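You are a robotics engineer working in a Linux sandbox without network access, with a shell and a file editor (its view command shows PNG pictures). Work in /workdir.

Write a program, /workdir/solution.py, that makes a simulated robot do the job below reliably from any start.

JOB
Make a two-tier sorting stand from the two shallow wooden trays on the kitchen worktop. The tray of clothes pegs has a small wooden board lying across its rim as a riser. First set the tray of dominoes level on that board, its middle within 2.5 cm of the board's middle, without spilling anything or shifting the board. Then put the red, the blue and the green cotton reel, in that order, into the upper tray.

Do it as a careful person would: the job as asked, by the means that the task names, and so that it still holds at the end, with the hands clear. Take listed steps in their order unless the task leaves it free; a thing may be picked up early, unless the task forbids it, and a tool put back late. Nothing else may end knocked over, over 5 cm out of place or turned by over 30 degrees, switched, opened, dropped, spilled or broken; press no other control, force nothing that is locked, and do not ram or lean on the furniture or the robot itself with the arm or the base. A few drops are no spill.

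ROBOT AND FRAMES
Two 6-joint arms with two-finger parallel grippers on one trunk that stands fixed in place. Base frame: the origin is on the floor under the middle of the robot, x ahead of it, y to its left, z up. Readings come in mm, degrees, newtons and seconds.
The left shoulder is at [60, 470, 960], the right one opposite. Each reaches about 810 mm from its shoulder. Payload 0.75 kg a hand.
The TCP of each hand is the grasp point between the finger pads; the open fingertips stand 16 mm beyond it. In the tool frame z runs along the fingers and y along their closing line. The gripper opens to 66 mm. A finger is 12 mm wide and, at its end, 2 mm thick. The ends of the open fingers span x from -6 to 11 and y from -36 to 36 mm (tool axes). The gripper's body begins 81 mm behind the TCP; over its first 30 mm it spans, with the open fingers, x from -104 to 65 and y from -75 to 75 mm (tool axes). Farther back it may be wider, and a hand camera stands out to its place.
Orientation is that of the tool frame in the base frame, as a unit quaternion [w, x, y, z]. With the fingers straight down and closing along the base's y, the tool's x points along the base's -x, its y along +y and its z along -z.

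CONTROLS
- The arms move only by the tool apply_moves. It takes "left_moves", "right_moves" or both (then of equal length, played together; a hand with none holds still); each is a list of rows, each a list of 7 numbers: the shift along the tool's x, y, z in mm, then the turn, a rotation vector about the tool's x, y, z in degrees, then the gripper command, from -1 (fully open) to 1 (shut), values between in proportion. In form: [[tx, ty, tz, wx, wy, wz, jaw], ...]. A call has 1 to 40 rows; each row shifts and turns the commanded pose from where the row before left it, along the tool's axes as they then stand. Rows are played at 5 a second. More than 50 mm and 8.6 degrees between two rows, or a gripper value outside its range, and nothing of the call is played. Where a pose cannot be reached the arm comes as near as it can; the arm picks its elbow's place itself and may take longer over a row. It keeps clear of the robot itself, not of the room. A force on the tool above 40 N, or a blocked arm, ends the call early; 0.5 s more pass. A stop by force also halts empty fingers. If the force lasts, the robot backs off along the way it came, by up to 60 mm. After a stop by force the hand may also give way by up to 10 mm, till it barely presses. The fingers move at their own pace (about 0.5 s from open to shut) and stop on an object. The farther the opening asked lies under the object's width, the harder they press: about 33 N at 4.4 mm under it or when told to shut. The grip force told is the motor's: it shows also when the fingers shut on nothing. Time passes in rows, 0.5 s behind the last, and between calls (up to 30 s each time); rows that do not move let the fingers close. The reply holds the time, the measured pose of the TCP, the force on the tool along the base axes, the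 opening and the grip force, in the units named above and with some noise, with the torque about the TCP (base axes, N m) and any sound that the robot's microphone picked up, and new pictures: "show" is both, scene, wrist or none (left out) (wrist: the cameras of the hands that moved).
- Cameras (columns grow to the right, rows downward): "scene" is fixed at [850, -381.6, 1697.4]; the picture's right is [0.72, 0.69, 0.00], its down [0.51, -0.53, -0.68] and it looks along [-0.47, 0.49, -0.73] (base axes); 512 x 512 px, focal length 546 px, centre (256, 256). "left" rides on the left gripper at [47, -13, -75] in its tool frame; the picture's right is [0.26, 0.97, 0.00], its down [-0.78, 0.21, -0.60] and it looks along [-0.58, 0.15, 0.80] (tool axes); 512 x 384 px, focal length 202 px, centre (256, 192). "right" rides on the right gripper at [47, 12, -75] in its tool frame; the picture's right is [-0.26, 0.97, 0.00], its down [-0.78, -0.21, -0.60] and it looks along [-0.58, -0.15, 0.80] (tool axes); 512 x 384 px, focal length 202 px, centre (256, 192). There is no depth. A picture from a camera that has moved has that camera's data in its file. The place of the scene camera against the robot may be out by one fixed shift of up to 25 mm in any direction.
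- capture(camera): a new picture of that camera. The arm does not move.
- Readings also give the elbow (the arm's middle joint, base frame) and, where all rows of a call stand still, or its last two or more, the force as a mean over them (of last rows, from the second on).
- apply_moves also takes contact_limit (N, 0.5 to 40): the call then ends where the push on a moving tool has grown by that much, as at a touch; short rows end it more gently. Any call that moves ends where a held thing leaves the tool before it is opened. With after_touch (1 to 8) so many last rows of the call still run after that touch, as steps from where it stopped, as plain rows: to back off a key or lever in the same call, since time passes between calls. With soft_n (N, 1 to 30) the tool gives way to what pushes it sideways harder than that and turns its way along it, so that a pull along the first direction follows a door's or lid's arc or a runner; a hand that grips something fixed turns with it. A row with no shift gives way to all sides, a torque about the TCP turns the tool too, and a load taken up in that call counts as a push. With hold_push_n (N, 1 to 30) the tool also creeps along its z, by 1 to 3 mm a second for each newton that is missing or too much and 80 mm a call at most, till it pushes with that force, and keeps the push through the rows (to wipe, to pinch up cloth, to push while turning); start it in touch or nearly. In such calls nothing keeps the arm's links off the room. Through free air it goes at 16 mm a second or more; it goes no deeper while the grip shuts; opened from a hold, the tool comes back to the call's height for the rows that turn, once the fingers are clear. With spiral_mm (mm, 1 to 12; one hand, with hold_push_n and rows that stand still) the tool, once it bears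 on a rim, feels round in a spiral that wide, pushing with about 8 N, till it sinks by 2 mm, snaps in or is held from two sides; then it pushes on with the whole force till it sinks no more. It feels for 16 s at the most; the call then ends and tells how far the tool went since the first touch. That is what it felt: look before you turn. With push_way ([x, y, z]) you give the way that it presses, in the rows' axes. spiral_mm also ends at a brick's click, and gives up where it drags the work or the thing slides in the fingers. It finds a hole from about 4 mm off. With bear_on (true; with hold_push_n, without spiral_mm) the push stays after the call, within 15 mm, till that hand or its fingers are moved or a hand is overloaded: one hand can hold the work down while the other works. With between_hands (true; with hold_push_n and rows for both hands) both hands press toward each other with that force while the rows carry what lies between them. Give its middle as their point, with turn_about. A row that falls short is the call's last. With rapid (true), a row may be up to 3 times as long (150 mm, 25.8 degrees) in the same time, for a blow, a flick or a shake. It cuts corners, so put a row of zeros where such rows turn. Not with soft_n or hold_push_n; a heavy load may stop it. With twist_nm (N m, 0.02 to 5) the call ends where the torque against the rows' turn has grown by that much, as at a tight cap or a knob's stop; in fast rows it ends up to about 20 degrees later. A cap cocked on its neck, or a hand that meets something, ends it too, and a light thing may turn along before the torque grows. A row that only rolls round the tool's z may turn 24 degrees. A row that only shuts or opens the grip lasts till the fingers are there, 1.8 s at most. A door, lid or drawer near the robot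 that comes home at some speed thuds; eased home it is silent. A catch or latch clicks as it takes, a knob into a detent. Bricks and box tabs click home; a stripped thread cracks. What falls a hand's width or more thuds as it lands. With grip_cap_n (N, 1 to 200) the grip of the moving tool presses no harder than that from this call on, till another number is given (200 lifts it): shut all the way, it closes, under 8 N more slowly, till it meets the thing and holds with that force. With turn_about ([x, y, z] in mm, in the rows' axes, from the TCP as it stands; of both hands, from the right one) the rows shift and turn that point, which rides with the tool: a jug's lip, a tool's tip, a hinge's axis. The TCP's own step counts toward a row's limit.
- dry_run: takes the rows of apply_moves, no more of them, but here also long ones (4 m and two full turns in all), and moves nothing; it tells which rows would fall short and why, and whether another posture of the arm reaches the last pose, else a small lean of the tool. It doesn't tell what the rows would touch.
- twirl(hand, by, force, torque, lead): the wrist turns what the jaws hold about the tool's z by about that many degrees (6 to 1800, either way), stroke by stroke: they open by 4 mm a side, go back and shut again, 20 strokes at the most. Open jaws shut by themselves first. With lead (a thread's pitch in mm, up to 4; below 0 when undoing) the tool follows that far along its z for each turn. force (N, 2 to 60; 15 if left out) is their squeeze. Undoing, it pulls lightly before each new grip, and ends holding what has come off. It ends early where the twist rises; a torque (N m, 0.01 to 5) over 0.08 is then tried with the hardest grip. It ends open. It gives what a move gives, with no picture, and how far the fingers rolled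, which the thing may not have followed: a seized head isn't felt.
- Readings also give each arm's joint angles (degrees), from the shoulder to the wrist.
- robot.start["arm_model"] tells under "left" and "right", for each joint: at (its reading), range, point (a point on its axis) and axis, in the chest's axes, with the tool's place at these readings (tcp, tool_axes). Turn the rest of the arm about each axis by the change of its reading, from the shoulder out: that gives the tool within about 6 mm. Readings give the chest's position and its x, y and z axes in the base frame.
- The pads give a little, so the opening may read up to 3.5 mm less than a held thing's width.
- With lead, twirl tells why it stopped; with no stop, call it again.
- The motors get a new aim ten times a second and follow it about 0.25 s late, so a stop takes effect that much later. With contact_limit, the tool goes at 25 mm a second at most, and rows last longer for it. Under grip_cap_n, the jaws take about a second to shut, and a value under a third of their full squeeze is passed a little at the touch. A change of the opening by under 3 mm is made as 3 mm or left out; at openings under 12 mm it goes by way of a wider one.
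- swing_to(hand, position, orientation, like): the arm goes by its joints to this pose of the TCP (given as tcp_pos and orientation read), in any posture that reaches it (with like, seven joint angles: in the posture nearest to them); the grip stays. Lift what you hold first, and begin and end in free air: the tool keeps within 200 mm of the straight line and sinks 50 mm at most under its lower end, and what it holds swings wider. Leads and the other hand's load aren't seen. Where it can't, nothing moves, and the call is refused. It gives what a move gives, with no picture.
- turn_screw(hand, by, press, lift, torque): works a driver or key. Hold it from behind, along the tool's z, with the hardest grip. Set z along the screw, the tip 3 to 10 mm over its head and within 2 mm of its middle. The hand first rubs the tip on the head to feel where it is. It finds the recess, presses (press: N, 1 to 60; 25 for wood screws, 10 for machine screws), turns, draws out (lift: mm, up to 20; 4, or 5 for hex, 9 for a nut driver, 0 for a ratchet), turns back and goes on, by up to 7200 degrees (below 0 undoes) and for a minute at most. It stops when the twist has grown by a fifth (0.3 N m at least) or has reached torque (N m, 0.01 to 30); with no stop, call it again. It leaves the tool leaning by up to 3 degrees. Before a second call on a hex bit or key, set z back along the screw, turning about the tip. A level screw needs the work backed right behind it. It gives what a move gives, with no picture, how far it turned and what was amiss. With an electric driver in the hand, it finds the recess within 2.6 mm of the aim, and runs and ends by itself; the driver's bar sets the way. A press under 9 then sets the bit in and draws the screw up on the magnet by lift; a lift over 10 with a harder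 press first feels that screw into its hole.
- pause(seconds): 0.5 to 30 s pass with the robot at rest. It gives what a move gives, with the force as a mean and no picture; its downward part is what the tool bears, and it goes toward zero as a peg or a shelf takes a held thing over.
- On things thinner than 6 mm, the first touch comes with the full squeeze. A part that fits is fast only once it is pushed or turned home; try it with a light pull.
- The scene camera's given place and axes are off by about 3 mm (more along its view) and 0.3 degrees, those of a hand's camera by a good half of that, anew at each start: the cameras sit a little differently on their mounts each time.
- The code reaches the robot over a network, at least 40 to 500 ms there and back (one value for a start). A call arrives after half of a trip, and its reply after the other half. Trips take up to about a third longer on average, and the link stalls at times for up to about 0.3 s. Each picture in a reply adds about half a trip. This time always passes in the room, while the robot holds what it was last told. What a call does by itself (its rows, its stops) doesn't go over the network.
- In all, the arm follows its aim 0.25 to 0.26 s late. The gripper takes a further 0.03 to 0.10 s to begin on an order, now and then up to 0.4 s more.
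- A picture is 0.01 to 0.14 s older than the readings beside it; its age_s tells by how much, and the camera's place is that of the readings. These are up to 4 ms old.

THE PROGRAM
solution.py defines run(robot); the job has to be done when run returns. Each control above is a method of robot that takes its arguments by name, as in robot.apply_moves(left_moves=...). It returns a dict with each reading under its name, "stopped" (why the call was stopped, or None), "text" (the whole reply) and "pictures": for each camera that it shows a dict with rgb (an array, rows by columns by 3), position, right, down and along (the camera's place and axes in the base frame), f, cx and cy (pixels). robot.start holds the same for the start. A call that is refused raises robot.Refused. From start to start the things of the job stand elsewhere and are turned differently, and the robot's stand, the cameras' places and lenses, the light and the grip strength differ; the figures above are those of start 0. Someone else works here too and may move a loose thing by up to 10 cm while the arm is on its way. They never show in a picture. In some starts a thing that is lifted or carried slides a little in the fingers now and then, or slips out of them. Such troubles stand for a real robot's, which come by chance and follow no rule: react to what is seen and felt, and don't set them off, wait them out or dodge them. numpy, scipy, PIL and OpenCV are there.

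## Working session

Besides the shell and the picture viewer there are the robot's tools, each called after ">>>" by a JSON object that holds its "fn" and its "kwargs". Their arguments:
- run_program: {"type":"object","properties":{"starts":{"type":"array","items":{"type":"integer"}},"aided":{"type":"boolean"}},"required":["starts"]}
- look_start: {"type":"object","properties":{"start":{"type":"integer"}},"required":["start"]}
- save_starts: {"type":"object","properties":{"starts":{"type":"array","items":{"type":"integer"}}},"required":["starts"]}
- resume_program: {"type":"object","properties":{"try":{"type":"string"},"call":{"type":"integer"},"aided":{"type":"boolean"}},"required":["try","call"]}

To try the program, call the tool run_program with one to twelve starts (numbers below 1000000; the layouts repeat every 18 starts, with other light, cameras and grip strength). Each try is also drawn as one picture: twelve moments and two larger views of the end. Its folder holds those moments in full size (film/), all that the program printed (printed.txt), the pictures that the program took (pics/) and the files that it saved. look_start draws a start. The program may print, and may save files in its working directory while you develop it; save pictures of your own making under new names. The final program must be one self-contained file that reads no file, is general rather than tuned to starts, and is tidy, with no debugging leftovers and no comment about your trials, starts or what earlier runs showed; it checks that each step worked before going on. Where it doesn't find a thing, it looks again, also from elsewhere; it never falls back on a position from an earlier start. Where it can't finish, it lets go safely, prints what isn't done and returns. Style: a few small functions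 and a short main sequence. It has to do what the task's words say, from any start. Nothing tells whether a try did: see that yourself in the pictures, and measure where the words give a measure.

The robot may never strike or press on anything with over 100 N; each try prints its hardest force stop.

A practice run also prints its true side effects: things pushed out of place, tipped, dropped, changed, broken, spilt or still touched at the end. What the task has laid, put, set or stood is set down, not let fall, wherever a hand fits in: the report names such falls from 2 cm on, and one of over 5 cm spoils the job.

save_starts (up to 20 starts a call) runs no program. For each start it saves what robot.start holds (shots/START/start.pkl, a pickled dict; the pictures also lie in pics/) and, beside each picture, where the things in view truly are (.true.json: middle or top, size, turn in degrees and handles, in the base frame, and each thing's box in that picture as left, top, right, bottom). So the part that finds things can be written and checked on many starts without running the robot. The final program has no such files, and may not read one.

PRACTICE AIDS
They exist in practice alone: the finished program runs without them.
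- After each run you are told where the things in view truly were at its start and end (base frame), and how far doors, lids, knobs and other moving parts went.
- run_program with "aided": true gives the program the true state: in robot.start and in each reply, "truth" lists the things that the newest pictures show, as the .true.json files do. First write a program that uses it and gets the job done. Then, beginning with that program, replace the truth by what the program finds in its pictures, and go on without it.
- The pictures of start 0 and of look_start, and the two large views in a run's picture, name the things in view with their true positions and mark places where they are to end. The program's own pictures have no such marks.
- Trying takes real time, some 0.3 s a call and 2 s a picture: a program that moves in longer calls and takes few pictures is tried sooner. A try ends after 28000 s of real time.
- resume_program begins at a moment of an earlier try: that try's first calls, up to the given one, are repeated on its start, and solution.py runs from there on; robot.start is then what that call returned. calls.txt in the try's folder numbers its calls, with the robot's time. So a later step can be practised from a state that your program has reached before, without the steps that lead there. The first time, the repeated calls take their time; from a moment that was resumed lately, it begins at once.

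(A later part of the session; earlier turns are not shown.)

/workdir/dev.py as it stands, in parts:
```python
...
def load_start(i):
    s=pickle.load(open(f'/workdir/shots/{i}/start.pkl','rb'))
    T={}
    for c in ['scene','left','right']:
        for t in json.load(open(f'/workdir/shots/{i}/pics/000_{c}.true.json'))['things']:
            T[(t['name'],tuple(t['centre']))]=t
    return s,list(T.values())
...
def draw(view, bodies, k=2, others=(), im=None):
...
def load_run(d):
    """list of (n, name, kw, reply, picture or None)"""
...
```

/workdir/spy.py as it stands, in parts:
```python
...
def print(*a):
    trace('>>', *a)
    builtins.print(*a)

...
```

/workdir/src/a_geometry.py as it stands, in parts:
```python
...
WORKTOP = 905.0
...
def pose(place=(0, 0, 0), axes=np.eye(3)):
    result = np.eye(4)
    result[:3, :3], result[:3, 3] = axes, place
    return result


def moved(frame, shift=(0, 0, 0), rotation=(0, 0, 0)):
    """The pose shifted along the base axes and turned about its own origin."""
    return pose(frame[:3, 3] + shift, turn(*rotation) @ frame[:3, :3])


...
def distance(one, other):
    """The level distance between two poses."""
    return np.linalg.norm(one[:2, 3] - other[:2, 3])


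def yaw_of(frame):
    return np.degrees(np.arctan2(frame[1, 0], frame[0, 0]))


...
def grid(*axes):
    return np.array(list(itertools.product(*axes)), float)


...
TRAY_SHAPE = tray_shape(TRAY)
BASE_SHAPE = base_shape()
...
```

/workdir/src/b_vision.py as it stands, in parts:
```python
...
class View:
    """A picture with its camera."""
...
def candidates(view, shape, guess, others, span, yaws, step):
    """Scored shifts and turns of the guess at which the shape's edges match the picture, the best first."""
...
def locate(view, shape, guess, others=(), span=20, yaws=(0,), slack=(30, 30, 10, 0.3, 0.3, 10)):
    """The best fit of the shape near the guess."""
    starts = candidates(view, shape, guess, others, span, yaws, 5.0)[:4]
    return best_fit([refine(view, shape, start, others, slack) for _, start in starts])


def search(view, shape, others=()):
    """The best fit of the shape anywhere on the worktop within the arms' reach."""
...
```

```bash
cd /workdir; cat src/c_reels.py src/d_arm.py
```

```text
# ---------------------------------------------------------------- reels in pictures

HUES = {'red': 3.0, 'blue': -108.0, 'green': 124.0}
WOOD_HUE = 50.0
# A reel's origin is its middle, and its z is its axis. It stands, or lies in one of twelve directions.
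REEL_RESTS = [pose(REEL_HEIGHT / 2 * UP)] + [pose(14 * UP, turn(z=yaw) @ turn(y=90)) for yaw in range(0, 180, 15)]


def hue_map(view, hue, spread=0.8):
    """How surely each pixel has that hue, an angle in the plane of log(red / green) and log(green / blue)."""
    chroma = view.logs[..., :2] - view.logs[..., 1:]
    pale = (view.logs.mean(2) > 4.5) & (np.linalg.norm(chroma, axis=2) < 0.22)
    if pale.sum() > 1000:
        chroma = chroma - np.median(chroma[pale], 0) * 0.7
    local = chroma @ turn(z=hue)[:2, :2].astype(np.float32)
    return np.clip((local[..., 0] - abs(local[..., 1]) / spread - 0.03) / 0.08, 0, 1) * (view.rgb.max(2) > 30)


def circle(count):
    angles = np.arange(count) * 2 * np.pi / count
    return np.stack([np.cos(angles), np.sin(angles)], 1)


def reel_scores(view, maps, middles, axis):
    """How well a reel with that axis matches at each place: darker thread of its colour between wooden flanges."""
    def look(image, *parts):
        points = middles[:, None] + sum(way[:, None] * np.atleast_2d(amount)[..., None] for way, amount in parts)
        return sample(image, view.project(points))

    thread_map, wood_map, light = maps
    sight = unit(view.eye - middles)
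    axis = np.sign(sight @ axis)[:, None] * axis
    side = unit(np.cross(axis, sight))
    front, upward = np.cross(side, axis), np.cross(sight, side)
    round_, along = grid([-0.7, 0, 0.7], [-11, -4, 3]).T
    body = (front, 13 * np.cos(round_)), (side, 13 * np.sin(round_)), (axis, along)
    disc = (side, 9 * circle(6)[:, 0]), (front, 9 * circle(6)[:, 1]), (axis, 17)
    far_flange = (front, 14.5 * np.cos(round_[::3])), (side, 14.5 * np.sin(round_[::3])), (axis, -17)
    beside = (side, np.tile([-18, 18], 3)), (axis, np.repeat([-11, -4, 3], 2))
    squash = 15 * (axis * sight).sum(1, keepdims=True) + 2 * (front * sight).sum(1, keepdims=True)
    inner, outer = (look(view.yellow, (side, wide * circle(12)[:, 0]), (upward, high * circle(12)[:, 1]), (axis, 17))
                    for wide, high in ((12, np.maximum(squash - 3, 0)), (19, squash + 4)))
    bright = look(light, *disc).mean(1, keepdims=True)
    thread, spill = ((look(thread_map, *part) * np.clip((bright - look(light, *part)) / 0.25, 0, 1)).mean(1)
                     for part in (body, beside))
    outline = np.clip((inner - outer) / 40, 0, 1).mean(1)
    return (thread * (1 - 0.8 * spill) * look(wood_map, *disc).mean(1) * outline
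            * (0.6 + 0.4 * look(wood_map, *far_flange).mean(1)))


def spot_reel(view, colour, around, span):
    """The likeliest pose of the reel within span of a point on the surface that bears it, and how well it matches."""
    maps = hue_map(view, HUES[colour]), hue_map(view, WOOD_HUE, 0.6), view.logs.mean(2)
    ticks = np.arange(-span, span + 1, 3.0)
    feet = around + grid(ticks, ticks, [0])
    facing = view.project(feet + 13 * UP + 10 * unit((view.eye - feet) * [1, 1, 0]))
    feet = feet[view.inside(facing) & (sample(cv2.dilate(maps[0], np.ones((5, 5))), facing[:, None])[:, 0] > 0.3)]
    best = (None, 0.0)
    for rest in REEL_RESTS if len(feet) else ():
        scores = reel_scores(view, maps, feet + rest[:3, 3], rest[:3, 2])
        near = np.linalg.norm(feet - feet[scores.argmax()], axis=1) < 8
        if scores.max() > best[1]:
            best = moved(rest, np.average(feet[near], 0, scores[near] ** 6)), scores.max()
    return best

# ---------------------------------------------------------------- arms

DOWN = np.diag([-1.0, 1.0, -1.0])
WIDE = 66.0
SHOULDERS = {'left': np.array([60.0, 470.0, 960.0]), 'right': np.array([60.0, -470.0, 960.0])}
WRIST_BACK, WRIST_REACH = 200.0, 595.0
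TRAVEL_HEIGHT = WORKTOP + RISER_TOP + TRAY[2] + 75


def leaning(heading, lean):
    """Tool axes with the fingers down, but leaning toward that heading, and closing across it."""
    return turn(z=heading) @ turn(y=-lean) @ DOWN


def drawn_back(frame, length):
    return frame @ pose([0, 0, -length])


class Arm:
    """One arm. Its moves are steered by its readings, and its readings are put right by what its camera sees."""

    def __init__(self, robot, side):
        self.robot, self.side, self.outward = robot, side, np.sign(SHOULDERS[side][1])
        self.offset, self.skew = np.zeros(3), np.eye(3)
        self.width = WIDE
        self.note(robot.start)
        self.aim = self.read

    def note(self, reply):
        w, x, y, z = reply[self.side + '_orientation']
        self.read = pose(reply[self.side + '_tcp_pos'], Rotation.from_quat([x, y, z, w]).as_matrix())
        self.opening = reply[self.side + '_opening']
        self.squeeze = reply[self.side + '_finger_force']
        self.joints = reply[self.side + '_joint angles']
        self.stopped = reply['stopped']

    @property
    def tool(self):
        return moved(self.read, self.offset) @ pose(axes=self.skew)

    def from_shoulder(self, point):
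        return point - self.offset - SHOULDERS[self.side]

    def heading_to(self, point):
        way = self.from_shoulder(point)
        return np.degrees(np.arctan2(way[1], way[0]))

    def stretch(self, goal):
        return np.linalg.norm(self.from_shoulder(carry(goal, [0, 0, -WRIST_BACK]))) - WRIST_REACH

    def within_reach(self, goal):
        """The pose drawn toward the shoulder, at its height, till the arm can get there."""
        while self.stretch(goal) > 0:
            goal = moved(goal, -5 * unit(self.from_shoulder(carry(goal, [0, 0, -WRIST_BACK])) * [1, 1, 0]))
        return goal

    def raised(self, frame):
        return self.within_reach(moved(frame, max(0, TRAVEL_HEIGHT + self.offset[2] - frame[2, 3]) * UP))

    def view(self):
        return View(self.robot.capture(camera=self.side)['pictures'][self.side], self.tool @ np.linalg.inv(self.read))

    def align(self, shape, frame, others):
        """Finds the true pose of the hand from how its camera sees a thing of known pose."""
        view, tcp = self.view(), self.tool[:3, 3]
        fits = []
        for tilt in ([0, 0], [3, 0], [-3, 0], [0, 3], [0, -3]):
            guess = pose(tcp, turn(*tilt)) @ moved(frame, -tcp)
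            fits.append(locate(view, shape, guess, others, 35, (-6, -3, 0, 3, 6), (40, 40, 40, 12, 12, 12)))
            if fits[-1][1] > 0.9 and fits[-1][2] > 100:
                break
        seen, share, count = best_fit(fits)
        if share < 0.7 or count < 70:
            return False
        tool = frame @ np.linalg.inv(seen) @ self.tool
        self.offset, self.skew = tool[:3, 3] - self.read[:3, 3], self.read[:3, :3].T @ tool[:3, :3]
        trace('align', self.side, '%.2f' % share, count, len(fits), 'offset', self.offset, 'skew', turn_of(self.skew))
        return True

    def play(self, rows, **options):
        jaw = 1 - 2 * self.width / WIDE
        rows = [[*map(float, row), float(jaw)] for row in rows]
        self.note(self.robot.apply_moves(**{self.side + '_moves': rows}, **options))

    def fingers(self, width):
        self.width = width
        self.play(np.zeros((3, 6)))

    def glide(self, shift, rotation=(0, 0, 0), speed=150, **options):
        """Shifts and turns the commanded pose in base axes, easing in and out. False where it was stopped."""
        count = int(np.clip(np.ceil(5 * max(np.linalg.norm(shift), 6 * np.linalg.norm(rotation)) / speed), 2, 39))
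        shares = np.linspace(0, 1, count + 1)
        path = [moved(self.aim, np.multiply(shift, s), np.multiply(rotation, s)) for s in shares ** 2 * (3 - 2 * shares)]
        steps = [np.linalg.inv(a) @ b for a, b in zip(path, path[1:])]
        self.play([[*step[:3, 3], *turn_of(step[:3, :3])] for step in steps], **options)
        self.aim = pose(self.read[:3, 3], path[-1][:3, :3]) if self.stopped else path[-1]
        return not self.stopped

    def miss(self, goal):
        return goal[:3, 3] - self.tool[:3, 3], turn_of(goal[:3, :3] @ self.tool[:3, :3].T)

    def is_at(self, goal, within):
        shift, rotation = self.miss(goal)
        return np.linalg.norm(shift) < within and np.linalg.norm(rotation) < 5

    def go(self, goal, within=8.0, **options):
        """Goes to the pose and makes up for what the soft joints leave of the way. False where it was stopped."""
        for _ in range(3):
            if not self.glide(*self.miss(goal), **options):
                return False
            if self.is_at(goal, within):
                break
        return True

    def land(self, goal, speed):
        """Comes down to the pose and, once at its height, neither lifts nor drags what it has set down."""
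        for _ in range(3):
            shift, rotation = self.miss(goal)
            if shift[2] > -2 or not self.glide(shift, rotation, speed):
                break

    def travel(self, goal, within=8.0):
        """Goes up, across above the stand, and down to the pose."""
        stages = (self.raised(self.tool), 20), (self.raised(goal), 15), (goal, within)
        return all(self.is_at(stage, near) or self.go(stage, near) for stage, near in stages)

    def let_go(self, width):
        self.fingers(width)
        self.go(self.within_reach(drawn_back(self.tool, 75)), 20, speed=80)

    def lookout(self, point, heading, leans=(10, 20, 30, 40)):
        """A pose from which the hand's camera has a whole tray at that point in view above the fingers."""
        poses = [pose(point, leaning(heading, lean)) @ pose([85, 40 * self.outward, -215]) for lean in leans]
        return self.within_reach(next((frame for frame in poses if self.stretch(frame) < 0), poses[-1]))

    def park(self):
        """Takes the hand up and out of the scene camera's way."""
        goal = pose(SHOULDERS[self.side] + [200, 95 * self.outward, 210], DOWN)
        if np.linalg.norm(goal[:3, 3] - self.read[:3, 3]) < 30:
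            return
        if self.tool[2, 3] < TRAVEL_HEIGHT - 15:
            self.go(self.raised(self.tool), 15)
        try:
            self.note(self.robot.swing_to(hand=self.side, position=goal[:3, 3].tolist(), orientation=[0, 0, 1, 0],
                                          like=self.joints))
            self.aim = self.read if self.stopped else goal
        except self.robot.Refused:
            self.go(moved(goal, self.offset), 20)
```

```bash
cd /workdir; cat src/e_tray.py
```

```text
# ---------------------------------------------------------------- the scene

def trusted(fit, least=0.6):
    frame, share, count = fit
    trace('   fit %.2f %d' % (share, count))
    return frame if share > least and count > 60 else None


def refind(view, shape, last, others):
    """The best fit at the last known pose or, unless that is beyond doubt, anywhere around it."""
    slack = (40, 40, 1.5, 0.3, 0.3, 20)
    fit = refine(view, shape, last, others, slack)
    if fit[1] > 0.85 and fit[2] > 120:
        return fit
    return best_fit([fit, locate(view, shape, last, others, 120, range(-40, 41, 5), slack)])


class Scene:
    """The arms, and where the things were last seen. All poses are as the scene camera places them."""

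    def __init__(self, robot):
        self.robot = robot
        self.left, self.right = Arm(robot, 'left'), Arm(robot, 'right')
        self.base = self.tray = None
        self.reels = {}

    def view(self):
        return View(self.robot.capture(camera='scene')['pictures']['scene'])

    def survey(self):
        """Parks both arms and looks for the trays afresh."""
        self.left.park()
        self.right.park()
        view = self.view()
        base = trusted(search(view, BASE_SHAPE))
        tray = None if base is None else trusted(search(view, TRAY_SHAPE, [(BASE_SHAPE, base)]))
        if tray is not None:
            self.base, self.tray = base, tray
        return tray is not None

    def follow(self):
        """Looks where the standing trays are now. False if the domino tray isn't seen near its last place."""
        view = self.view()
        tray = trusted(refind(view, TRAY_SHAPE, self.tray, [(BASE_SHAPE, self.base)]))
        self.tray = self.tray if tray is None else tray
        self.follow_base(view)
        return tray is not None

    def follow_base(self, view):
        base = trusted(refind(view, BASE_SHAPE, self.base, [(TRAY_SHAPE, self.tray)]))
        self.base = self.base if base is None else base
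        trace('follow base', None if base is None else base[:3, 3], 'tray', self.tray[:3, 3], turn_of(self.tray[:3, :3]))

    def seat(self):
        """Where the domino tray is to stand: in the middle of the board and square to it."""
        quarters = round((yaw_of(self.tray) - yaw_of(self.base)) / 90)
        return pose(self.base[:3, 3] + RISER_TOP * UP, turn(z=yaw_of(self.base) + 90 * quarters))

    def is_up(self):
        return self.tray[2, 3] > self.base[2, 3] + RISER_TOP / 2

    def is_stacked(self):
        return self.is_up() and distance(self.tray, self.seat()) < 16 and tilt_of(self.tray) < 3


# ---------------------------------------------------------------- the domino tray

LEFT_WALL, NEAR_WALL = 90, 180
GRIP_DEPTH, WALL_OPENING = 22.0, 48.0
DROOP = 230.0  # degrees that the pinched tray hangs down, times the squeeze in N


def wall_grip(tray, facing):
    """The pinch on the middle of the wall that faces that way."""
    quarters = round((facing - yaw_of(tray)) / 90)
    out = TRAY[quarters % 2] / 2 - WALL / 2
    along, heading = (8, -90) if facing == LEFT_WALL else (0, 90)
    return levelled(tray) @ pose(axes=turn(z=90 * quarters)) @ pose([out, along, TRAY[2] - GRIP_DEPTH], leaning(heading, 25))


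def holds_wall(arm):
    return arm.width == 0 and 2 < arm.opening < 14


def take_tray(scene, facing):
    """Pinches a wall of the standing domino tray with the left hand. Backs off if the tray is moved meanwhile."""
    def stays():
        return scene.follow() and distance(grip, wall_grip(scene.tray, facing)) < 8

    arm, grip = scene.left, wall_grip(scene.tray, facing)
    arm.width = WALL_OPENING
    if not (arm.travel(arm.lookout(scene.tray[:3, 3] + 30 * UP, 0), 15) and stays()
            and arm.align(TRAY_SHAPE, scene.tray, [(BASE_SHAPE, scene.base)])
            and arm.travel(drawn_back(grip, 70), 4) and stays()):
        return False
    arm.view()
    if arm.go(grip, 3, speed=50, contact_limit=20) or arm.is_at(grip, 8):
        if stays():
            arm.fingers(0)
        if holds_wall(arm):
            scene.follow()
            return True
    arm.let_go(WALL_OPENING)
    return False


def slide_tray(scene, shift):
    arm = scene.left
    hold = np.linalg.inv(arm.tool) @ scene.tray
    arm.go(moved(arm.tool, shift), 6, speed=50)
    scene.tray = moved(scene.tray, (arm.tool @ hold - scene.tray)[:3, 3] * [1, 1, 0])


def slide_clear(scene):
    """Slides the pinched tray sideways, if need be, so that it can be lifted past the board."""
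    corners = carry(np.linalg.inv(scene.base) @ scene.tray, grid(*slab(TRAY)[0].T))
    side = np.sign(corners[:, 1].mean())
    lack = 25 - ((side * corners[:, 1]).min() - BOARD[1] / 2)
    if lack > 4:
        slide_tray(scene, side * lack * scene.base[:3, 1])


def draw_forward(scene):
    """Slides the tray by its near wall till it is abreast of the peg tray, away from the tall things at the back."""
    if take_tray(scene, NEAR_WALL):
        slide_clear(scene)
        slide_tray(scene, [scene.base[0, 3] - scene.tray[0, 3], 0, 0])
        scene.left.let_go(WALL_OPENING)


def bring(scene, goal, within=6, speed=60):
    """Moves the held tray to that pose and sees how it hangs in the hand there. False if it was stopped or lost."""
    arm = scene.left
    hold = np.linalg.inv(arm.tool) @ scene.tray
    arrived = arm.go(goal @ np.linalg.inv(hold), within, speed=speed)
    scene.tray = arm.tool @ hold
    view = scene.view()
    seen = trusted(locate(view, TRAY_SHAPE, scene.tray, [(BASE_SHAPE, scene.base)], 20, (-4, 0, 4), (20, 20, 10, 10, 10, 10)), 0.5)
    scene.tray = scene.tray if seen is None else seen
    scene.follow_base(view)
    return arrived and holds_wall(arm)


def carry_tray(scene, home):
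    """Lifts the pinched tray from its place, keeps it level and brings it just above the middle of the board."""
    tool = scene.left.tool
    droop = unit(np.cross(UP, (home - tool)[:3, 3])) * DROOP / max(scene.left.squeeze, 15)
    scene.tray = moved(tool, rotation=droop) @ np.linalg.inv(tool) @ home
    if not (bring(scene, moved(home, 20 * UP), speed=30)
            and bring(scene, pose([*home[:2, 3], scene.seat()[2, 3] + 30], home[:3, :3]))
            and bring(scene, moved(scene.seat(), 30 * UP))):
        return False
    for _ in range(4):
        if not bring(scene, moved(scene.seat(), 14 * UP), 3, 40):
            return False
        if distance(scene.tray, scene.seat()) < 5 and tilt_of(scene.tray) < 3:
            break
    return True


def set_tray_down(scene, height):
    """Lowers the held tray till its foot is at that height, turning the hand back as the tray stops hanging in it."""
    arm = scene.left
    resting = pose([*scene.tray[:2, 3], height], turn(z=yaw_of(scene.tray)))
    goal = resting @ np.linalg.inv(scene.tray) @ arm.tool
    arm.land(moved(goal, -2 * UP, unit(np.cross(UP, goal[:3, 1])) * np.degrees(np.arcsin(goal[2, 1]))), 25)
    scene.tray = resting
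    arm.let_go(30)


def lift_onto_board(scene):
    if not take_tray(scene, LEFT_WALL):
        return
    if not scene.is_up():
        slide_clear(scene)
    home = levelled(scene.tray)
    if carry_tray(scene, home):
        set_tray_down(scene, scene.seat()[2, 3])
    elif holds_wall(scene.left):
        bring(scene, pose([*home[:2, 3], scene.tray[2, 3]], home[:3, :3]))
        set_tray_down(scene, home[2, 3])
    else:
        scene.left.let_go(WALL_OPENING)
    scene.left.park()


def stack_trays(scene):
    for _ in range(8):
        if not (scene.tray is not None and scene.follow() or scene.survey()):
            continue
        trace('placed', distance(scene.tray, scene.seat()))
        if scene.is_stacked():
            return True
        if not scene.is_up() and scene.tray[0, 3] > scene.base[0, 3] + 60:
            draw_forward(scene)
        else:
            lift_onto_board(scene)
    return False
```

```bash
cd /workdir; cat src/f_place.py src/z_main.py; cat build.sh spy.py summ.py dev.py
```

```text
# ---------------------------------------------------------------- room for the hand

REEL_SHAPE = (slab([28, 28, REEL_HEIGHT], -REEL_HEIGHT / 2), None)
ABOVE_MIDDLE = 10 * UP


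def is_standing(reel):
    return abs(reel[2, 2]) > 0.7


def opening_for(reel):
    return 48.0 if is_standing(reel) else 56.0


def hand_points(width):
    """Points on the outside of the right hand, in tool axes: fingers, rail, front bracket and camera."""
    fingers = [[x, side * (width / 2 + y), z]
               for z, front, back, thick in ((16, -6, 11, 3), (0, -9, 13, 8), (-18, -13, 16, 14), (-36, -17, 20, 20),
                                             (-55, -22, 25, 26))
               for x in (front, back) for y in (0, thick) for side in (-1, 1)]
    return np.vstack([fingers, grid([-35, 0, 35], range(-75, 76, 15), [-81, -111]),
                      grid([-60, -85, -110], [-33, 0, 33], [-95, -130]), grid([40, 53], [0, 12, 25], [-70]),
                      grid([65], [0, 12, 25], [-80])])


def clearance(grip, hand, boxes):
    """The least distance between the points of the hand and the (box, pose) pairs, on its way in along its fingers."""
    points = carry(grip, np.vstack([hand - [0, 0, back] for back in (0, 12, 25, 45, 70)]))
    least = np.inf
    for box, frame in boxes:
        local = (points - frame[:3, 3]) @ frame[:3, :3]
        outside = np.maximum(box[0] - local, local - box[1])
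        least = min(least, (np.linalg.norm(np.maximum(outside, 0), axis=1) + np.minimum(outside.max(1), 0)).min())
    return least


def obstacles(scene, colour):
    """The solid parts of the stand, other than its floors, and the other reels."""
    bodies = [(BASE_SHAPE, scene.base), (TRAY_SHAPE, scene.tray)]
    bodies += [(REEL_SHAPE, reel) for name, reel in scene.reels.items() if name != colour]
    return [(box, frame) for (boxes, _), frame in bodies for box in boxes if box[1][2] - box[0][2] > FLOOR]


def best_grip(scene, colour, points, lean, reel=None):
    """The grip at one of these points with most room round the hand, and that room. It is square to a lying reel."""
    arm, boxes, hand = scene.right, obstacles(scene, colour), hand_points(opening_for(scene.reels[colour]))
    options = []
    for point, swerve in itertools.product(points, range(-30, 61, 10)):
        grip = pose(point, leaning(arm.heading_to(point) + swerve, lean))
        askew = 0 if reel is None else abs(reel[:3, 2] @ grip[:3, 1])
        if max(arm.stretch(grip), arm.stretch(drawn_back(grip, 75))) < 0 and not 0.3 < askew < 0.95:
            room = min(clearance(grip, hand, boxes), 14)
            options.append((room - 0.02 * abs(swerve) + 0.02 * np.linalg.norm(arm.from_shoulder(point)), room, grip))
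    return max(options, key=lambda option: option[0], default=(0, -np.inf, None))[1:]


def tray_spots(scene, colour):
    """Free places for the TCP with the reel set down on the dominoes, in the part of the tray that the board bears."""
    height = FLOOR + DOMINO + REEL_RESTS[0 if is_standing(scene.reels[colour]) else 1][2, 3]
    spots = carry(scene.tray, grid(range(-54, 37, 18), range(-54, 55, 18), [height])) + ABOVE_MIDDLE
    return [spot for spot in spots
            if all(distance(pose(spot), reel) > 45 for name, reel in scene.reels.items() if name != colour)]


def leans_for(arm, point):
    """Leans of the hand, the first of them the least with which it comfortably reaches the point."""
    reaching = [lean for lean in range(25, 41, 5) if arm.stretch(pose(point, leaning(arm.heading_to(point), lean))) < 0]
    return sorted(range(15, 46, 5), key=lambda lean: abs(lean - min(reaching, default=40) - 1))


def plan_grip(scene, colour):
    """A grip on the reel whose lean also serves for setting it into the tray, or None if there is none."""
    reel, best = scene.reels[colour], (-8, None)
    for lean in leans_for(scene.right, scene.tray[:3, 3] + 45 * UP):
        room, grip = best_grip(scene, colour, [reel[:3, 3] + ABOVE_MIDDLE], lean, reel)
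        if room > best[0]:
            room = min(room, best_grip(scene, colour, tray_spots(scene, colour), lean)[0])
        if room > best[0]:
            best = room, grip
        if best[0] >= 12:
            break
    trace('plan', colour, '%.0f' % best[0])
    return best[1]


# ---------------------------------------------------------------- the reels

SURE, LIKELY = 0.45, 0.2


def is_in_tray(scene, reel):
    place = carry(np.linalg.inv(scene.tray), reel[:3, 3])
    return bool(np.all(abs(place[:2]) < TRAY[:2] / 2 - WALL - 8) and 0 < place[2] < TRAY[2])


def reel_in_tray(scene, view, colour):
    reel, score = spot_reel(view, colour, scene.tray[:3, 3] + (FLOOR + DOMINO) * UP, 108)
    trace('in tray?', colour, None if reel is None else reel[:3, 3] - scene.tray[:3, 3], '%.2f' % score)
    return (reel, score) if score > 0 and is_in_tray(scene, reel) else (None, 0.0)


def reel_on_worktop(scene, view, colour):
    reel, score = spot_reel(view, colour, scene.base[:3, 3] + [30, -220, 0], 270)
    trace('on worktop?', colour, None if reel is None else reel[:3, 3], '%.2f' % score)
    return (reel, score) if score > 0 and distance(reel, scene.base) > PEG_TRAY[1] / 2 else (None, 0.0)


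def views_of_reels(scene, with_scene_camera):
    """Pictures to look for reels in: from the scene camera, and then from the right hand at several places."""
    arm = scene.right
    if with_scene_camera:
        arm.park()
        yield scene.view()
    arm.width = WIDE
    for shift in ([0, -200, 0], [-50, -330, 0], [120, -260, 0], [0, 0, RISER_TOP + 30]):
        point = scene.base[:3, 3] + shift
        arm.travel(arm.lookout(point, arm.heading_to(point), (20, 30, 40)), 20)
        yield arm.view()


def find_reel(scene, colour, with_scene_camera):
    """Looks for the reel on the worktop and in the tray till it is sure of it, and keeps the best sighting."""
    best = None, 0.12
    for view in views_of_reels(scene, with_scene_camera):
        best = max(best, reel_on_worktop(scene, view, colour), reel_in_tray(scene, view, colour), key=lambda seen: seen[1])
        if best[1] > SURE:
            break
    if best[0] is not None:
        scene.reels[colour] = best[0]
    return best[0] is not None


def note_reels(scene, view):
    """Takes note of the reels that this picture shows on the worktop, where they are new or have been moved."""
    for colour in HUES:
        last = scene.reels.get(colour)
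        if last is None or not is_in_tray(scene, last):
            reel, score = reel_on_worktop(scene, view, colour)
            if score > LIKELY and last is None or score > SURE and distance(reel, last) > 25:
                scene.reels[colour] = reel


def correct_grip(scene, colour, grip):
    """The grip put right by a look from the hand, or None if the reel is gone from there or another is in the way."""
    view, last = scene.right.view(), scene.reels[colour]
    reel, score = spot_reel(view, colour, np.array([*last[:2, 3], scene.base[2, 3]]), 130)
    trace('close', colour, None if reel is None else (reel - last)[:3, 3], '%.2f' % score, '' if reel is None or is_standing(reel) else 'lying')
    if score < LIKELY:
        del scene.reels[colour]
        return None
    if distance(reel, last) > 25 or abs(reel[:3, 2] @ last[:3, 2]) < 0.9:
        scene.reels[colour] = reel
        return None
    note_reels(scene, view)
    return moved(grip, (reel - last)[:3, 3])


def take_reel(scene, colour):
    """Closes in on the reel by sight and grips it."""
    arm, planned = scene.right, plan_grip(scene, colour)
    arm.width = opening = opening_for(scene.reels[colour])
    if planned is None or not arm.travel(drawn_back(planned, 75), 8):
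        del scene.reels[colour]
        return False
    for back, speed in ((38, 60), (0, 40)):
        grip = correct_grip(scene, colour, planned)
        if grip is None or not arm.go(drawn_back(grip, back), 3, speed=speed):
            break
    else:
        arm.fingers(0)
        if holds_reel(arm):
            return True
    arm.let_go(opening)
    return False


def holds_reel(arm):
    return arm.width == 0 and 18 < arm.opening < 42


def onto_domino(view, point):
    """The shift from that point, level with the dominoes' faces, to the nearest place where one bears a reel squarely."""
    shifts = grid(range(-20, 21, 2), range(-20, 21, 2), [0])
    foot = np.vstack([radius * circle(12) for radius in (6, 11, 14)]) @ np.eye(2, 3)
    pixels = view.project(point + shifts[:, None] + foot)
    light = sample(cv2.morphologyEx(view.rgb[..., 2], cv2.MORPH_CLOSE, np.ones((13, 13))), pixels)
    low, high = np.percentile(light, [5, 95])
    support = (np.clip((light - low) / (high - low + 1) * 3 - 1, 0, 1) * view.inside(pixels)).mean(1)
    best = np.argmax(support - 0.0004 * (shifts ** 2).sum(1))
    trace('domino', shifts[best], '%.2f' % support[best], low, high)
    return shifts[best]


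def put_reel(scene, colour):
    """Carries the held reel over the upper tray and sets it down on a domino."""
    arm, reel = scene.right, scene.reels[colour]
    _, put = best_grip(scene, colour, tray_spots(scene, colour), 180 - tilt_of(arm.tool))
    trace('put', put[:3, 3] - scene.tray[:3, 3])
    if arm.travel(drawn_back(moved(put, 50 * UP), 15), 8) and holds_reel(arm):
        put = moved(put, onto_domino(arm.view(), np.array([*put[:2, 3], scene.tray[2, 3] + FLOOR + DOMINO])))
        if arm.go(moved(put, 20 * UP), 4, speed=50):
            arm.land(moved(put, -3 * UP), 30)
    was_held = holds_reel(arm)
    arm.let_go(opening_for(reel))
    del scene.reels[colour]
    if was_held:
        seen, score = reel_in_tray(scene, arm.view(), colour)
        if score > LIKELY:
            scene.reels[colour] = seen


def move_reel(scene, colour):
    for attempt in range(8):
        if colour in scene.reels or find_reel(scene, colour, attempt % 3 != 2):
            if is_in_tray(scene, scene.reels[colour]):
                return True
            if take_reel(scene, colour):
                put_reel(scene, colour)
    return False


def ready_right_hand(scene):
    """Finds the true pose of the right hand from a look at the upper tray."""
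    arm, middle = scene.right, scene.tray[:3, 3] + 30 * UP
    arm.offset = scene.left.offset
    return any(arm.travel(arm.lookout(middle, arm.heading_to(middle) + swerve), 15)
               and arm.align(TRAY_SHAPE, scene.tray, [(BASE_SHAPE, scene.base)]) for swerve in (0, 20, -20))


def run(robot):
    scene = Scene(robot)
    if not stack_trays(scene):
        print('Not done: the tray is not on the board.')
        return
    note_reels(scene, scene.view())
    ready_right_hand(scene)
    for colour in HUES:
        if not move_reel(scene, colour):
            print('Not done:', colour)
            break
    scene.right.park()
    scene.follow()
#!/bin/bash
# dev build
cd /workdir
cat src/[a-y]_*.py spy.py src/z_main.py > solution.py
cat >> solution.py <<'EOT'


_run = run
def run(robot):
    import traceback
    try:
        _run(Spy(robot))
    except Exception:
        trace(traceback.format_exc()); print("CRASH")
EOT
python3 -c "import ast;ast.parse(open('solution.py').read())"

import pickle, builtins
np.set_printoptions(precision=1, suppress=True, linewidth=220)
TRACE = open('trace.txt', 'w')

def trace(*a):
    builtins.print(*a, file=TRACE, flush=True)

def print(*a):
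    trace('>>', *a)
    builtins.print(*a)

class Spy:
    """Development wrapper: logs each call with the truth."""
    def __init__(self, robot):
        self._r, self.start, self.Refused, self.n, self.truth, self.log = robot, robot.start, robot.Refused, 0, {}, []
        self._truth(robot.start)
    def _truth(self, r):
        tr = r.get('truth') or []
        for name in {t['name'] for t in tr}:
            self.truth[name] = [t for t in tr if t['name'] == name]
    def tray(self):
        t = self.truth.get('domino box')
        return '' if not t else 'TRAY %s yaw %d tilt %s' % (np.array(t[0]['centre']).astype(int), t[0]['yaw'] + 90, t[0]['tilt'])
    def reels(self):
        return ' '.join('%s%s' % (np.array(t['centre']).astype(int), 't%d' % t['tilt'] if t['tilt'] else '') for t in self.truth.get('cotton reel', []))
    def __getattr__(self, name):
        def call(**kw):
            r = getattr(self._r, name)(**kw)
            self.n += 1
            self._truth(r)
            self.log.append((self.n, name, {k: v for k, v in kw.items() if not k.endswith('moves')}, {k: v for k, v in r.items() if k not in ('pictures', 'text')}))
            side = kw.get('hand') or ('left' if 'left_moves' in kw else 'right' if 'right_moves' in kw else None)
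            if side and side + '_tcp_pos' in r:
                w, x, y, z = r[side + '_orientation']
                R = Rotation.from_quat([x, y, z, w]).as_matrix()
                extra = self.tray() if side == 'left' else self.reels()
                trace(' #%d %.0fs %s' % (self.n, r['time_s'], side[0]), np.round(r[side + '_tcp_pos']).astype(int), 'z', np.round(R[:, 2] * 57.3).astype(int), 'F', np.round(r[side + '_ft_force']).astype(int),
                      'op', r[side + '_opening'], round(r[side + '_finger_force']), ('STOP ' + r['stopped'][:70]) if r['stopped'] else '', extra)
                known = ('time_s', 'left', 'right', 'chest')
                for line in r['text'].split('\n'):
                    if not line.startswith(known + ('stop',)): trace('      TEXT', line)
            else:
                trace(' #%d %s' % (self.n, name), kw.get('camera', ''), self.tray() if name == 'pause' else '')
            pickle.dump(self.log, open('log.pkl', 'wb'))
            return r
        return call
import sys,re,pickle,glob
import numpy as np
for d in sorted(glob.glob('runs/%s_start*'%sys.argv[1]),key=lambda d:int(d.split('start')[1])):
    tr=open(d+'/trace.txt').read().split('\n')
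    print('==',d)
    for l in tr:
        if re.match(sys.argv[2] if len(sys.argv)>2 else r'(align|placed|close|domino|in tray|plan|>>|Trace|\w+Error|      TEXT)',l): print('  ',l[:150])
import pickle, json, glob, sys, time
import numpy as np, cv2
from mont import mont
for f in sorted(glob.glob('/workdir/src/[a-y]_*.py')):
    exec(compile(open(f).read(), f, 'exec'))
np.set_printoptions(precision=1, suppress=True, linewidth=200)
def load_start(i):
    s=pickle.load(open(f'/workdir/shots/{i}/start.pkl','rb'))
    T={}
    for c in ['scene','left','right']:
        for t in json.load(open(f'/workdir/shots/{i}/pics/000_{c}.true.json'))['things']:
            T[(t['name'],tuple(t['centre']))]=t
    return s,list(T.values())
def true_poses(T):
    d=[t for t in T if t['name']=='domino box'][0]; b=[t for t in T if t['name']=='bare bread board'][0]
    return pose(np.array(d['centre'])-[0,0,30],turn(z=d['yaw']+90)), pose(np.array(b['centre'])-[0,0,68],turn(z=b['yaw']+90))
def draw(view, bodies, k=2, others=(), im=None):
    if im is None: im=cv2.resize(view.rgb.astype(np.uint8),None,fx=k,fy=k,interpolation=cv2.INTER_CUBIC)
    for j,(sh,fr) in enumerate(bodies):
        pts,nr=visible_edges(view,sh,fr,[b for i,b in enumerate(bodies) if i!=j]+list(others))
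        if len(pts)==0: continue
        px=view.project(carry(fr,pts)); off,st=edge_offsets(view,px,nr,2)
        for p,o,s in zip(px,off,st):
            cv2.circle(im,tuple(np.round(((p+.5)*k-.5)*16).astype(int)),16,(0,255,0) if abs(o)<1 and s>5 else (255,0,0),-1,shift=4)
    return im
def load_pic(d,n,c):
    from PIL import Image
    p=json.load(open(f'{d}/pics/{n:03d}_{c}.json')); p['rgb']=np.array(Image.open(f'{d}/pics/{n:03d}_{c}.png').convert('RGB')); return p
def load_run(d):
    """list of (n, name, kw, reply, picture or None)"""
    log=pickle.load(open(d+'/log.pkl','rb'))
    import os,re
    pics=sorted(f for f in os.listdir(d+'/pics') if f.endswith('.png') and not f.startswith('000'))
    out=[];k=0
    for n,name,kw,r in log:
        p=None
        if name=='capture':
            p=load_pic(d,int(pics[k][:3]),kw['camera']); k+=1
        out.append((n,name,kw,r,p))
    return out
def reading(r,side):
    w,x,y,z=r[side+'_orientation']
    return pose(r[side+'_tcp_pos'],Rotation.from_quat([x,y,z,w]).as_matrix())
```

```bash
cd /workdir; ls runs | tail -30; ls runs/010_start40; cat mont.py; cat t1.py; grep -n "" runs/010_start40/trace.txt | sed -n 1,60p | cut -c1-200
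```

```text
002_start3
003_start3
003_start8
004_start8
006_start0
006_start11
006_start3
007_start11
007_start3
008_start0
008_start10
008_start7
008_start9
009_start1
009_start16
009_start32
009_start5
010_start36
010_start37
010_start38
010_start39
010_start40
010_start41
calls.txt
film
film.png
log.pkl
pics
printed.txt
solution.py
trace.txt
import sys, numpy as np
from PIL import Image
def mont(ims, cols, out):
    ims=[np.array(Image.open(i).convert('RGB')) if isinstance(i,str) else i for i in ims]
    h=max(i.shape[0] for i in ims); w=max(i.shape[1] for i in ims)
    rows=-(-len(ims)//cols)
    M=np.zeros((rows*h,cols*w,3),np.uint8)
    for k,i in enumerate(ims):
        M[k//cols*h:k//cols*h+i.shape[0],k%cols*w:k%cols*w+i.shape[1]]=i
    Image.fromarray(M).save(out)
if __name__=='__main__':
    mont(sys.argv[3:],int(sys.argv[1]),sys.argv[2])
from dev import *
import os
for i in sorted(map(int,os.listdir('shots'))):
    s,T=load_start(i); v=View(s['pictures']['scene']); D,B=true_poses(T)
    t0=time.time()
    b,qb,nb=search(v,BASE_SHAPE)
    d,qd,nd=search(v,TRAY_SHAPE,[(BASE_SHAPE,b)])
    e=(d-D-b+B)[:3,3]; print(i,"%.2f %.2f"%(qb,qd),end=" | ") if abs(e).max()<4 and abs(yaw_of(d))<1 and abs(b-B).max()<30 else print("\nBAD",i,e,yaw_of(d),qd,nd)
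1: #1 2s l [ 265  567 1166] z [ -1   0 -57] F [11  4 10] op 65.9 0  TRAY [359 340 935] yaw 0 tilt 0
2: #2 5s r [ 264 -566 1166] z [ -1   1 -57] F [11 -4 12] op 65.9 0  [ 501 -182  924] [ 328 -357  924] [ 336 -197  924]
3: #3 capture scene 
4:   fit 0.87 328
5:   fit 0.90 318
6:placed 372.0724070138024
7: #4 10s l [ 213  369 1138] z [ 11   1 -56] F [ 3 -2  8] op 48.0 0  TRAY [359 340 935] yaw 0 tilt 0
8: #5 capture scene 
9:   fit 0.87 308
10:   fit 0.87 327
11:follow base [351.2 -41.5 910. ] tray [339.5 330.4 908. ] [ 0.   0.1 -0.1]
12: #6 capture left 
13:align left 0.92 242 1 offset [-23.1  -9.1   4.3] skew [-0.3  0.3  1.2]
14: #7 12s l [ 325  434 1117] z [ 25   0 -52] F [ 0 -2  6] op 48.0 0  TRAY [359 340 935] yaw 0 tilt 0
15: #8 14s l [ 326  435 1006] z [ 25  -1 -52] F [-1  1  6] op 48.0 0  TRAY [359 340 935] yaw 0 tilt 0
16: #9 capture scene 
17:   fit 0.86 302
18:   fit 0.88 330
19:follow base [351.2 -41.5 910. ] tray [339.5 330.3 908. ] [ 0.   0.1 -0.1]
20: #10 capture left 
21: #11 18s l [355 438 941] z [ 24   0 -52] F [-1 -1  8] op 48.0 0  TRAY [359 340 935] yaw 0 tilt 0
22: #12 capture scene 
23:   fit 0.91 296
24:   fit 0.86 324
25:follow base [351.1 -41.5 910.1] tray [339.4 330.3 908.1] [ 0.   0.1 -0.1]
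26: #13 20s l [355 438 940] z [ 24   0 -52] F [-3  1  4] op 6.7 32  TRAY [359 342 935] yaw 0 tilt 0
27: #14 capture scene 
28:   fit 0.90 289
29:   fit 0.88 330
30:follow base [351.1 -41.5 910.1] tray [339.6 331.9 908.1] [0.  0.2 0. ]
31: #15 22s l [348 440 943] z [ 22  -6 -52] F [  4  -3 -17] op 7.7 32  TRAY [354 342 938] yaw 1 tilt 0
32: #16 24s l [357 438 964] z [ 25  -7 -51] F [  4   0 -10] op 7.8 32  TRAY [361 340 935] yaw 2 tilt 0
33: #17 capture scene 
34:   fit 0.70 236
35:   fit 0.89 333
36:follow base [351.1 -41.6 910.1] tray [355.1 317.5 923.7] [-0.5 -1.2  1.8]
37: #18 26s l [ 351  451 1060] z [ 25  -7 -51] F [0 2 1] op 0.0 25 stopped in row 8 (left hand): the held thing left the tool; the commanded pose is now the measured one TRAY [357 378 935] yaw 6 tilt 
38:      TEXT stopped in row 8 (left hand): the held thing left the tool; the commanded pose is now the measured one
39: #19 capture scene 
40:   fit 0.52 141
41:   fit 0.88 332
42:follow base [351.1 -41.6 910.1] tray [ 371.   322.5 1018.4] [-1.3  0.2  6. ]
43: #20 28s l [ 351  451 1060] z [ 25  -7 -51] F [-1  1  0] op 47.8 0  TRAY [357 378 935] yaw 6 tilt 0
44: #21 30s l [ 323  459 1121] z [ 24  -7 -52] F [ 4 -2 -8] op 47.8 0  TRAY [357 378 935] yaw 6 tilt 0
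45: #22 32s l [ 260  564 1167] z [  0   0 -57] F [ -7  -4 -12] op 47.8 0  TRAY [357 378 935] yaw 6 tilt 0
46: #23 capture scene 
47:   fit 0.53 138
48:   fit 0.88 331
49:follow base [351.1 -41.6 910.1] tray [ 371.   322.5 1018.4] [-1.3  0.2  6. ]
50: #24 capture scene 
51:   fit 0.88 331
52:   fit 0.86 302
53:placed 409.84092355639257
54: #25 38s l [ 242  419 1131] z [  9   0 -57] F [ 9 -2  9] op 47.8 0  TRAY [357 378 935] yaw 6 tilt 0
55: #26 capture scene 
56:   fit 0.85 300
57:   fit 0.87 327
58:follow base [351.2 -41.5 910. ] tray [337.8 368.1 908. ] [0.  0.1 5.6]
59: #27 capture left 
60:align left 0.94 251 1 offset [-22.7  -8.8   4.1] skew [-0.2  0.2  1.1]
```

View /workdir/start0/pics/000_scene.png

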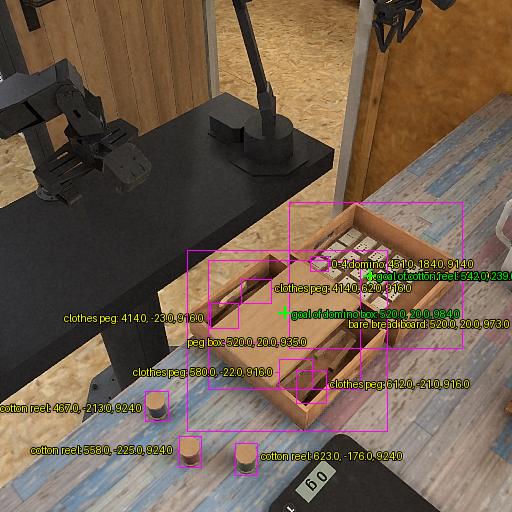

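```bash
cd /workdir; head -20 runs/010_start36/trace.txt | cut -c1-160; ls runs/010_start36/pics | head; cat > t20.py <<'EOT'
from dev import *
def trace(*a): pass
R=load_run('runs/010_start36')
p=[x[4] for x in R if x[4] is not None][0]
v=View(p)
print(v.eye, v.axes[:,2])
b,qb,nb=search(v,BASE_SHAPE); print(b[:3,3],qb,nb)
found=[]
for x, y in grid([350, 550], range(-200, 601, 200)):
    found += candidates(v, TRAY_SHAPE, pose([x, y, WORKTOP]), (), 100, range(-80, 91, 10), 10.0)
found.sort(key=lambda i:-i[0])
for s,f in found[:40]:
    if distance(f,b)>180: print('%.2f'%s,f[:3,3],round(yaw_of(f)))
g=moved(b,[22,219,0])
d,q,n=locate(v,TRAY_SHAPE,g,[(BASE_SHAPE,b)]); print(d[:3,3],q,n)
from PIL import Image
Image.fromarray(draw(v,[(BASE_SHAPE,b),(TRAY_SHAPE,d)])).save('dbg/a.png')
import os
for i in sorted(map(int,os.listdir('shots'))):
    s,T=load_start(i); w=View(s['pictures']['scene']); print(i,w.eye.round(),np.round(w.axes[:,2]*100),round(w.focal),end=' | ')
EOT
python3 t20.py
```

```text
 #1 1s l [ 264  569 1165] z [ -1   0 -57] F [10  7 10] op 66.0 0  TRAY [542 239 935] yaw 0 tilt 0
 #2 4s r [ 264 -566 1167] z [ -1   0 -57] F [10 -4 11] op 66.0 0  [ 558 -225  924] [ 467 -213  924] [ 623 -176  924]
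 #3 capture scene 
   fit 0.88 331
   fit 0.51 177
 #4 capture scene 
   fit 0.88 333
   fit 0.52 178
 #5 capture scene 
   fit 0.88 331
   fit 0.52 178
 #6 capture scene 
   fit 0.88 334
   fit 0.52 178
 #7 capture scene 
   fit 0.88 334
   fit 0.51 176
 #8 capture scene 
   fit 0.88 333
   fit 0.52 178
000_left.json
000_left.png
000_right.json
000_right.png
000_scene.json
000_scene.png
003_scene.json
003_scene.png
004_scene.json
004_scene.png
[ 911.4 -376.6 1655.6] [-0.5  0.5 -0.7]
[512.6  35.2 912.1] 0.8756613756613757 331
0.40 [510. 480. 905.] 90
0.30 [ 430. -200.  905.] 90
0.28 [ 430. -220.  905.] 90
0.28 [ 530. -200.  905.] 90
0.28 [510. 500. 905.] 90
0.27 [ 530. -170.  905.] 90
0.27 [ 430. -260.  905.] 90
0.27 [ 530. -230.  905.] 90
0.26 [410. 560. 905.] -60
0.26 [550. 280. 905.] 90
0.26 [340. 660. 905.] -60
0.26 [ 520. -170.  905.] -10
0.25 [ 370. -220.  905.] 90
0.25 [570. 470. 905.] 90
0.25 [550. 250. 905.] 90
0.25 [ 440. -180.  905.] 0
0.25 [ 350. -180.  905.] -30
0.25 [360. 630. 905.] -60
0.24 [450. 500. 905.] -50
0.24 [550. 240. 905.] 10
0.24 [540. 460. 905.] -10
0.24 [550. 320. 905.] 90
0.24 [ 530. -270.  905.] 90
[534.9 255.4 911.6] 0.8611111111111112 248
0 [ 850. -382. 1697.] [-47.  49. -73.] 546 | 1 [ 716.  502. 1690.] [-45. -46. -76.] 515 | 2 [ 468. -553. 1692.] [-22.  63. -74.] 479 | 3 [ 735.  328. 1775.] [-47. -30. -83.] 452 | 4 [ 822. -385. 1706.] [-54.  45. -71.] 542 | 5 [ 658.  511. 1733.] [-42. -43. -80.] 450 | 6 [ 873. -299. 1580.] [-66.  38. -65.] 511 | 7 [ 533. -494. 1684.] [-28.  60. -75.] 550 | 8 [ 913.  328. 1708.] [-63. -25. -73.] 512 | 9 [ 799. -340. 1669.] [-52.  41. -75.] 592 | 10 [ -630. -1201.  1941.] [ 53.  70. -49.] 703 | 11 [ 968. -200. 1769.] [-61.  29. -74.] 518 | 12 [ 686.  444. 1793.] [-41. -44. -80.] 559 | 13 [ 658.  467. 1768.]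 [-40. -38. -83.] 455 | 14 [ 752.  553. 1633.] [-52. -50. -70.] 434 | 15 [ 834. -340. 1669.] [-58.  39. -72.] 507 | 16 [-134. -205. 1798.] [ 53.  25. -81.] 445 | 17 [ 896.  394. 1844.] [-55. -19. -81.] 416 | 18 [ 880. -302. 1707.] [-50.  40. -76.] 542 | 19 [ 878. -358. 1657.] [-62.  43. -65.] 532 | 20 [ 712. -302. 1769.] [-43.  42. -80.] 498 | 21 [ 751. -182. 1794.] [-53.  25. -81.] 504 | 22 [ 797.  306. 1802.] [-49. -27. -83.] 552 | 23 [ 632. -482. 1726.] [-41.  51. -75.] 489 | 24 [ 887.   52. 1673.] [-70.  -6. -72.] 473 | 25 [ 664. -401. 1686.] [-41.  52. -75.] 558 | 26 [ 957.   17. 1706.] [-69.   9. -72.] 472 | 27 [ 715. -505. 1587.] [-46.  60. -66.] 546 | 28 [ 658.  390. 1886.] [-40. -28. -87.] 445 | 29 [ 654. -567. 1701.] [-31.  61. -73.] 548 | 30 [ 624. -500. 1724.] [-37.  53. -76.] 524 | 31 [ 712. -328. 1789.] [-44.  39. -81.] 489 | 32 [-278. -472. 1711.] [ 59.  50. -63.] 483 | 33 [ 902.  100. 1714.] [-65. -11. -76.] 532 | 34 [ 668.  587. 1708.] [-42. -54. -73.] 598 | 35 [ 839.  600. 2092.] [-37. -39. -84.] 675 | 46 [ 432.  619. 1820.] [-21. -51. -84.] 456 | 52 [ 750. -968. 1679.] [-37.  77. -52.] 703 | 
```

View /workdir/dbg/a.png

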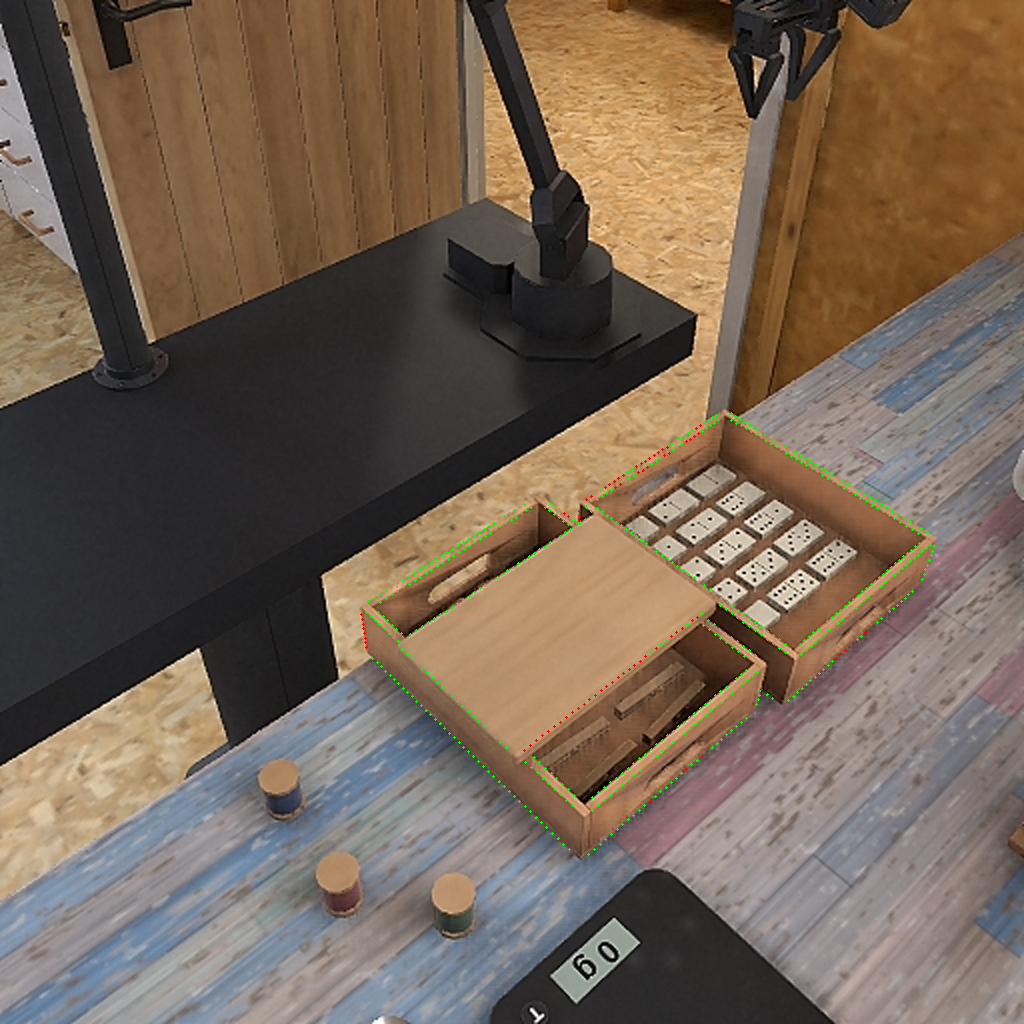

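>>> {"fn": "save_starts", "kwargs": {"starts": [100,101,102,103,104,105,106,107,108,109,110,111,112,113,114,115,116,117,118,119]}}

```text
shots/100: start.pkl, pics/000_scene.true.json, pics/000_right.true.json, pics/000_left.true.json
shots/101: start.pkl, pics/000_scene.true.json, pics/000_right.true.json, pics/000_left.true.json
shots/102: start.pkl, pics/000_scene.true.json, pics/000_right.true.json, pics/000_left.true.json
shots/103: start.pkl, pics/000_scene.true.json, pics/000_right.true.json, pics/000_left.true.json
shots/104: start.pkl, pics/000_scene.true.json, pics/000_right.true.json, pics/000_left.true.json
shots/105: start.pkl, pics/000_scene.true.json, pics/000_right.true.json, pics/000_left.true.json
shots/106: start.pkl, pics/000_scene.true.json, pics/000_right.true.json, pics/000_left.true.json
shots/107: start.pkl, pics/000_scene.true.json, pics/000_right.true.json, pics/000_left.true.json
shots/108: start.pkl, pics/000_scene.true.json, pics/000_right.true.json, pics/000_left.true.json
shots/109: start.pkl, pics/000_scene.true.json, pics/000_right.true.json, pics/000_left.true.json
shots/110: start.pkl, pics/000_scene.true.json, pics/000_right.true.json, pics/000_left.true.json
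shots/111: start.pkl, pics/000_scene.true.json, pics/000_right.true.json, pics/000_left.true.json
shots/112: start.pkl, pics/000_scene.true.json, pics/000_right.true.json, pics/000_left.true.json
shots/113: start.pkl, pics/000_scene.true.json, pics/000_right.true.json, pics/000_left.true.json
shots/114: start.pkl, pics/000_scene.true.json, pics/000_right.true.json, pics/000_left.true.json
shots/115: start.pkl, pics/000_scene.true.json, pics/000_right.true.json, pics/000_left.true.json
shots/116: start.pkl, pics/000_scene.true.json, pics/000_right.true.json, pics/000_left.true.json
shots/117: start.pkl, pics/000_scene.true.json, pics/000_right.true.json, pics/000_left.true.json
shots/118: start.pkl, pics/000_scene.true.json, pics/000_right.true.json, pics/000_left.true.json
shots/119: start.pkl, pics/000_scene.true.json, pics/000_right.true.json, pics/000_left.true.json
```

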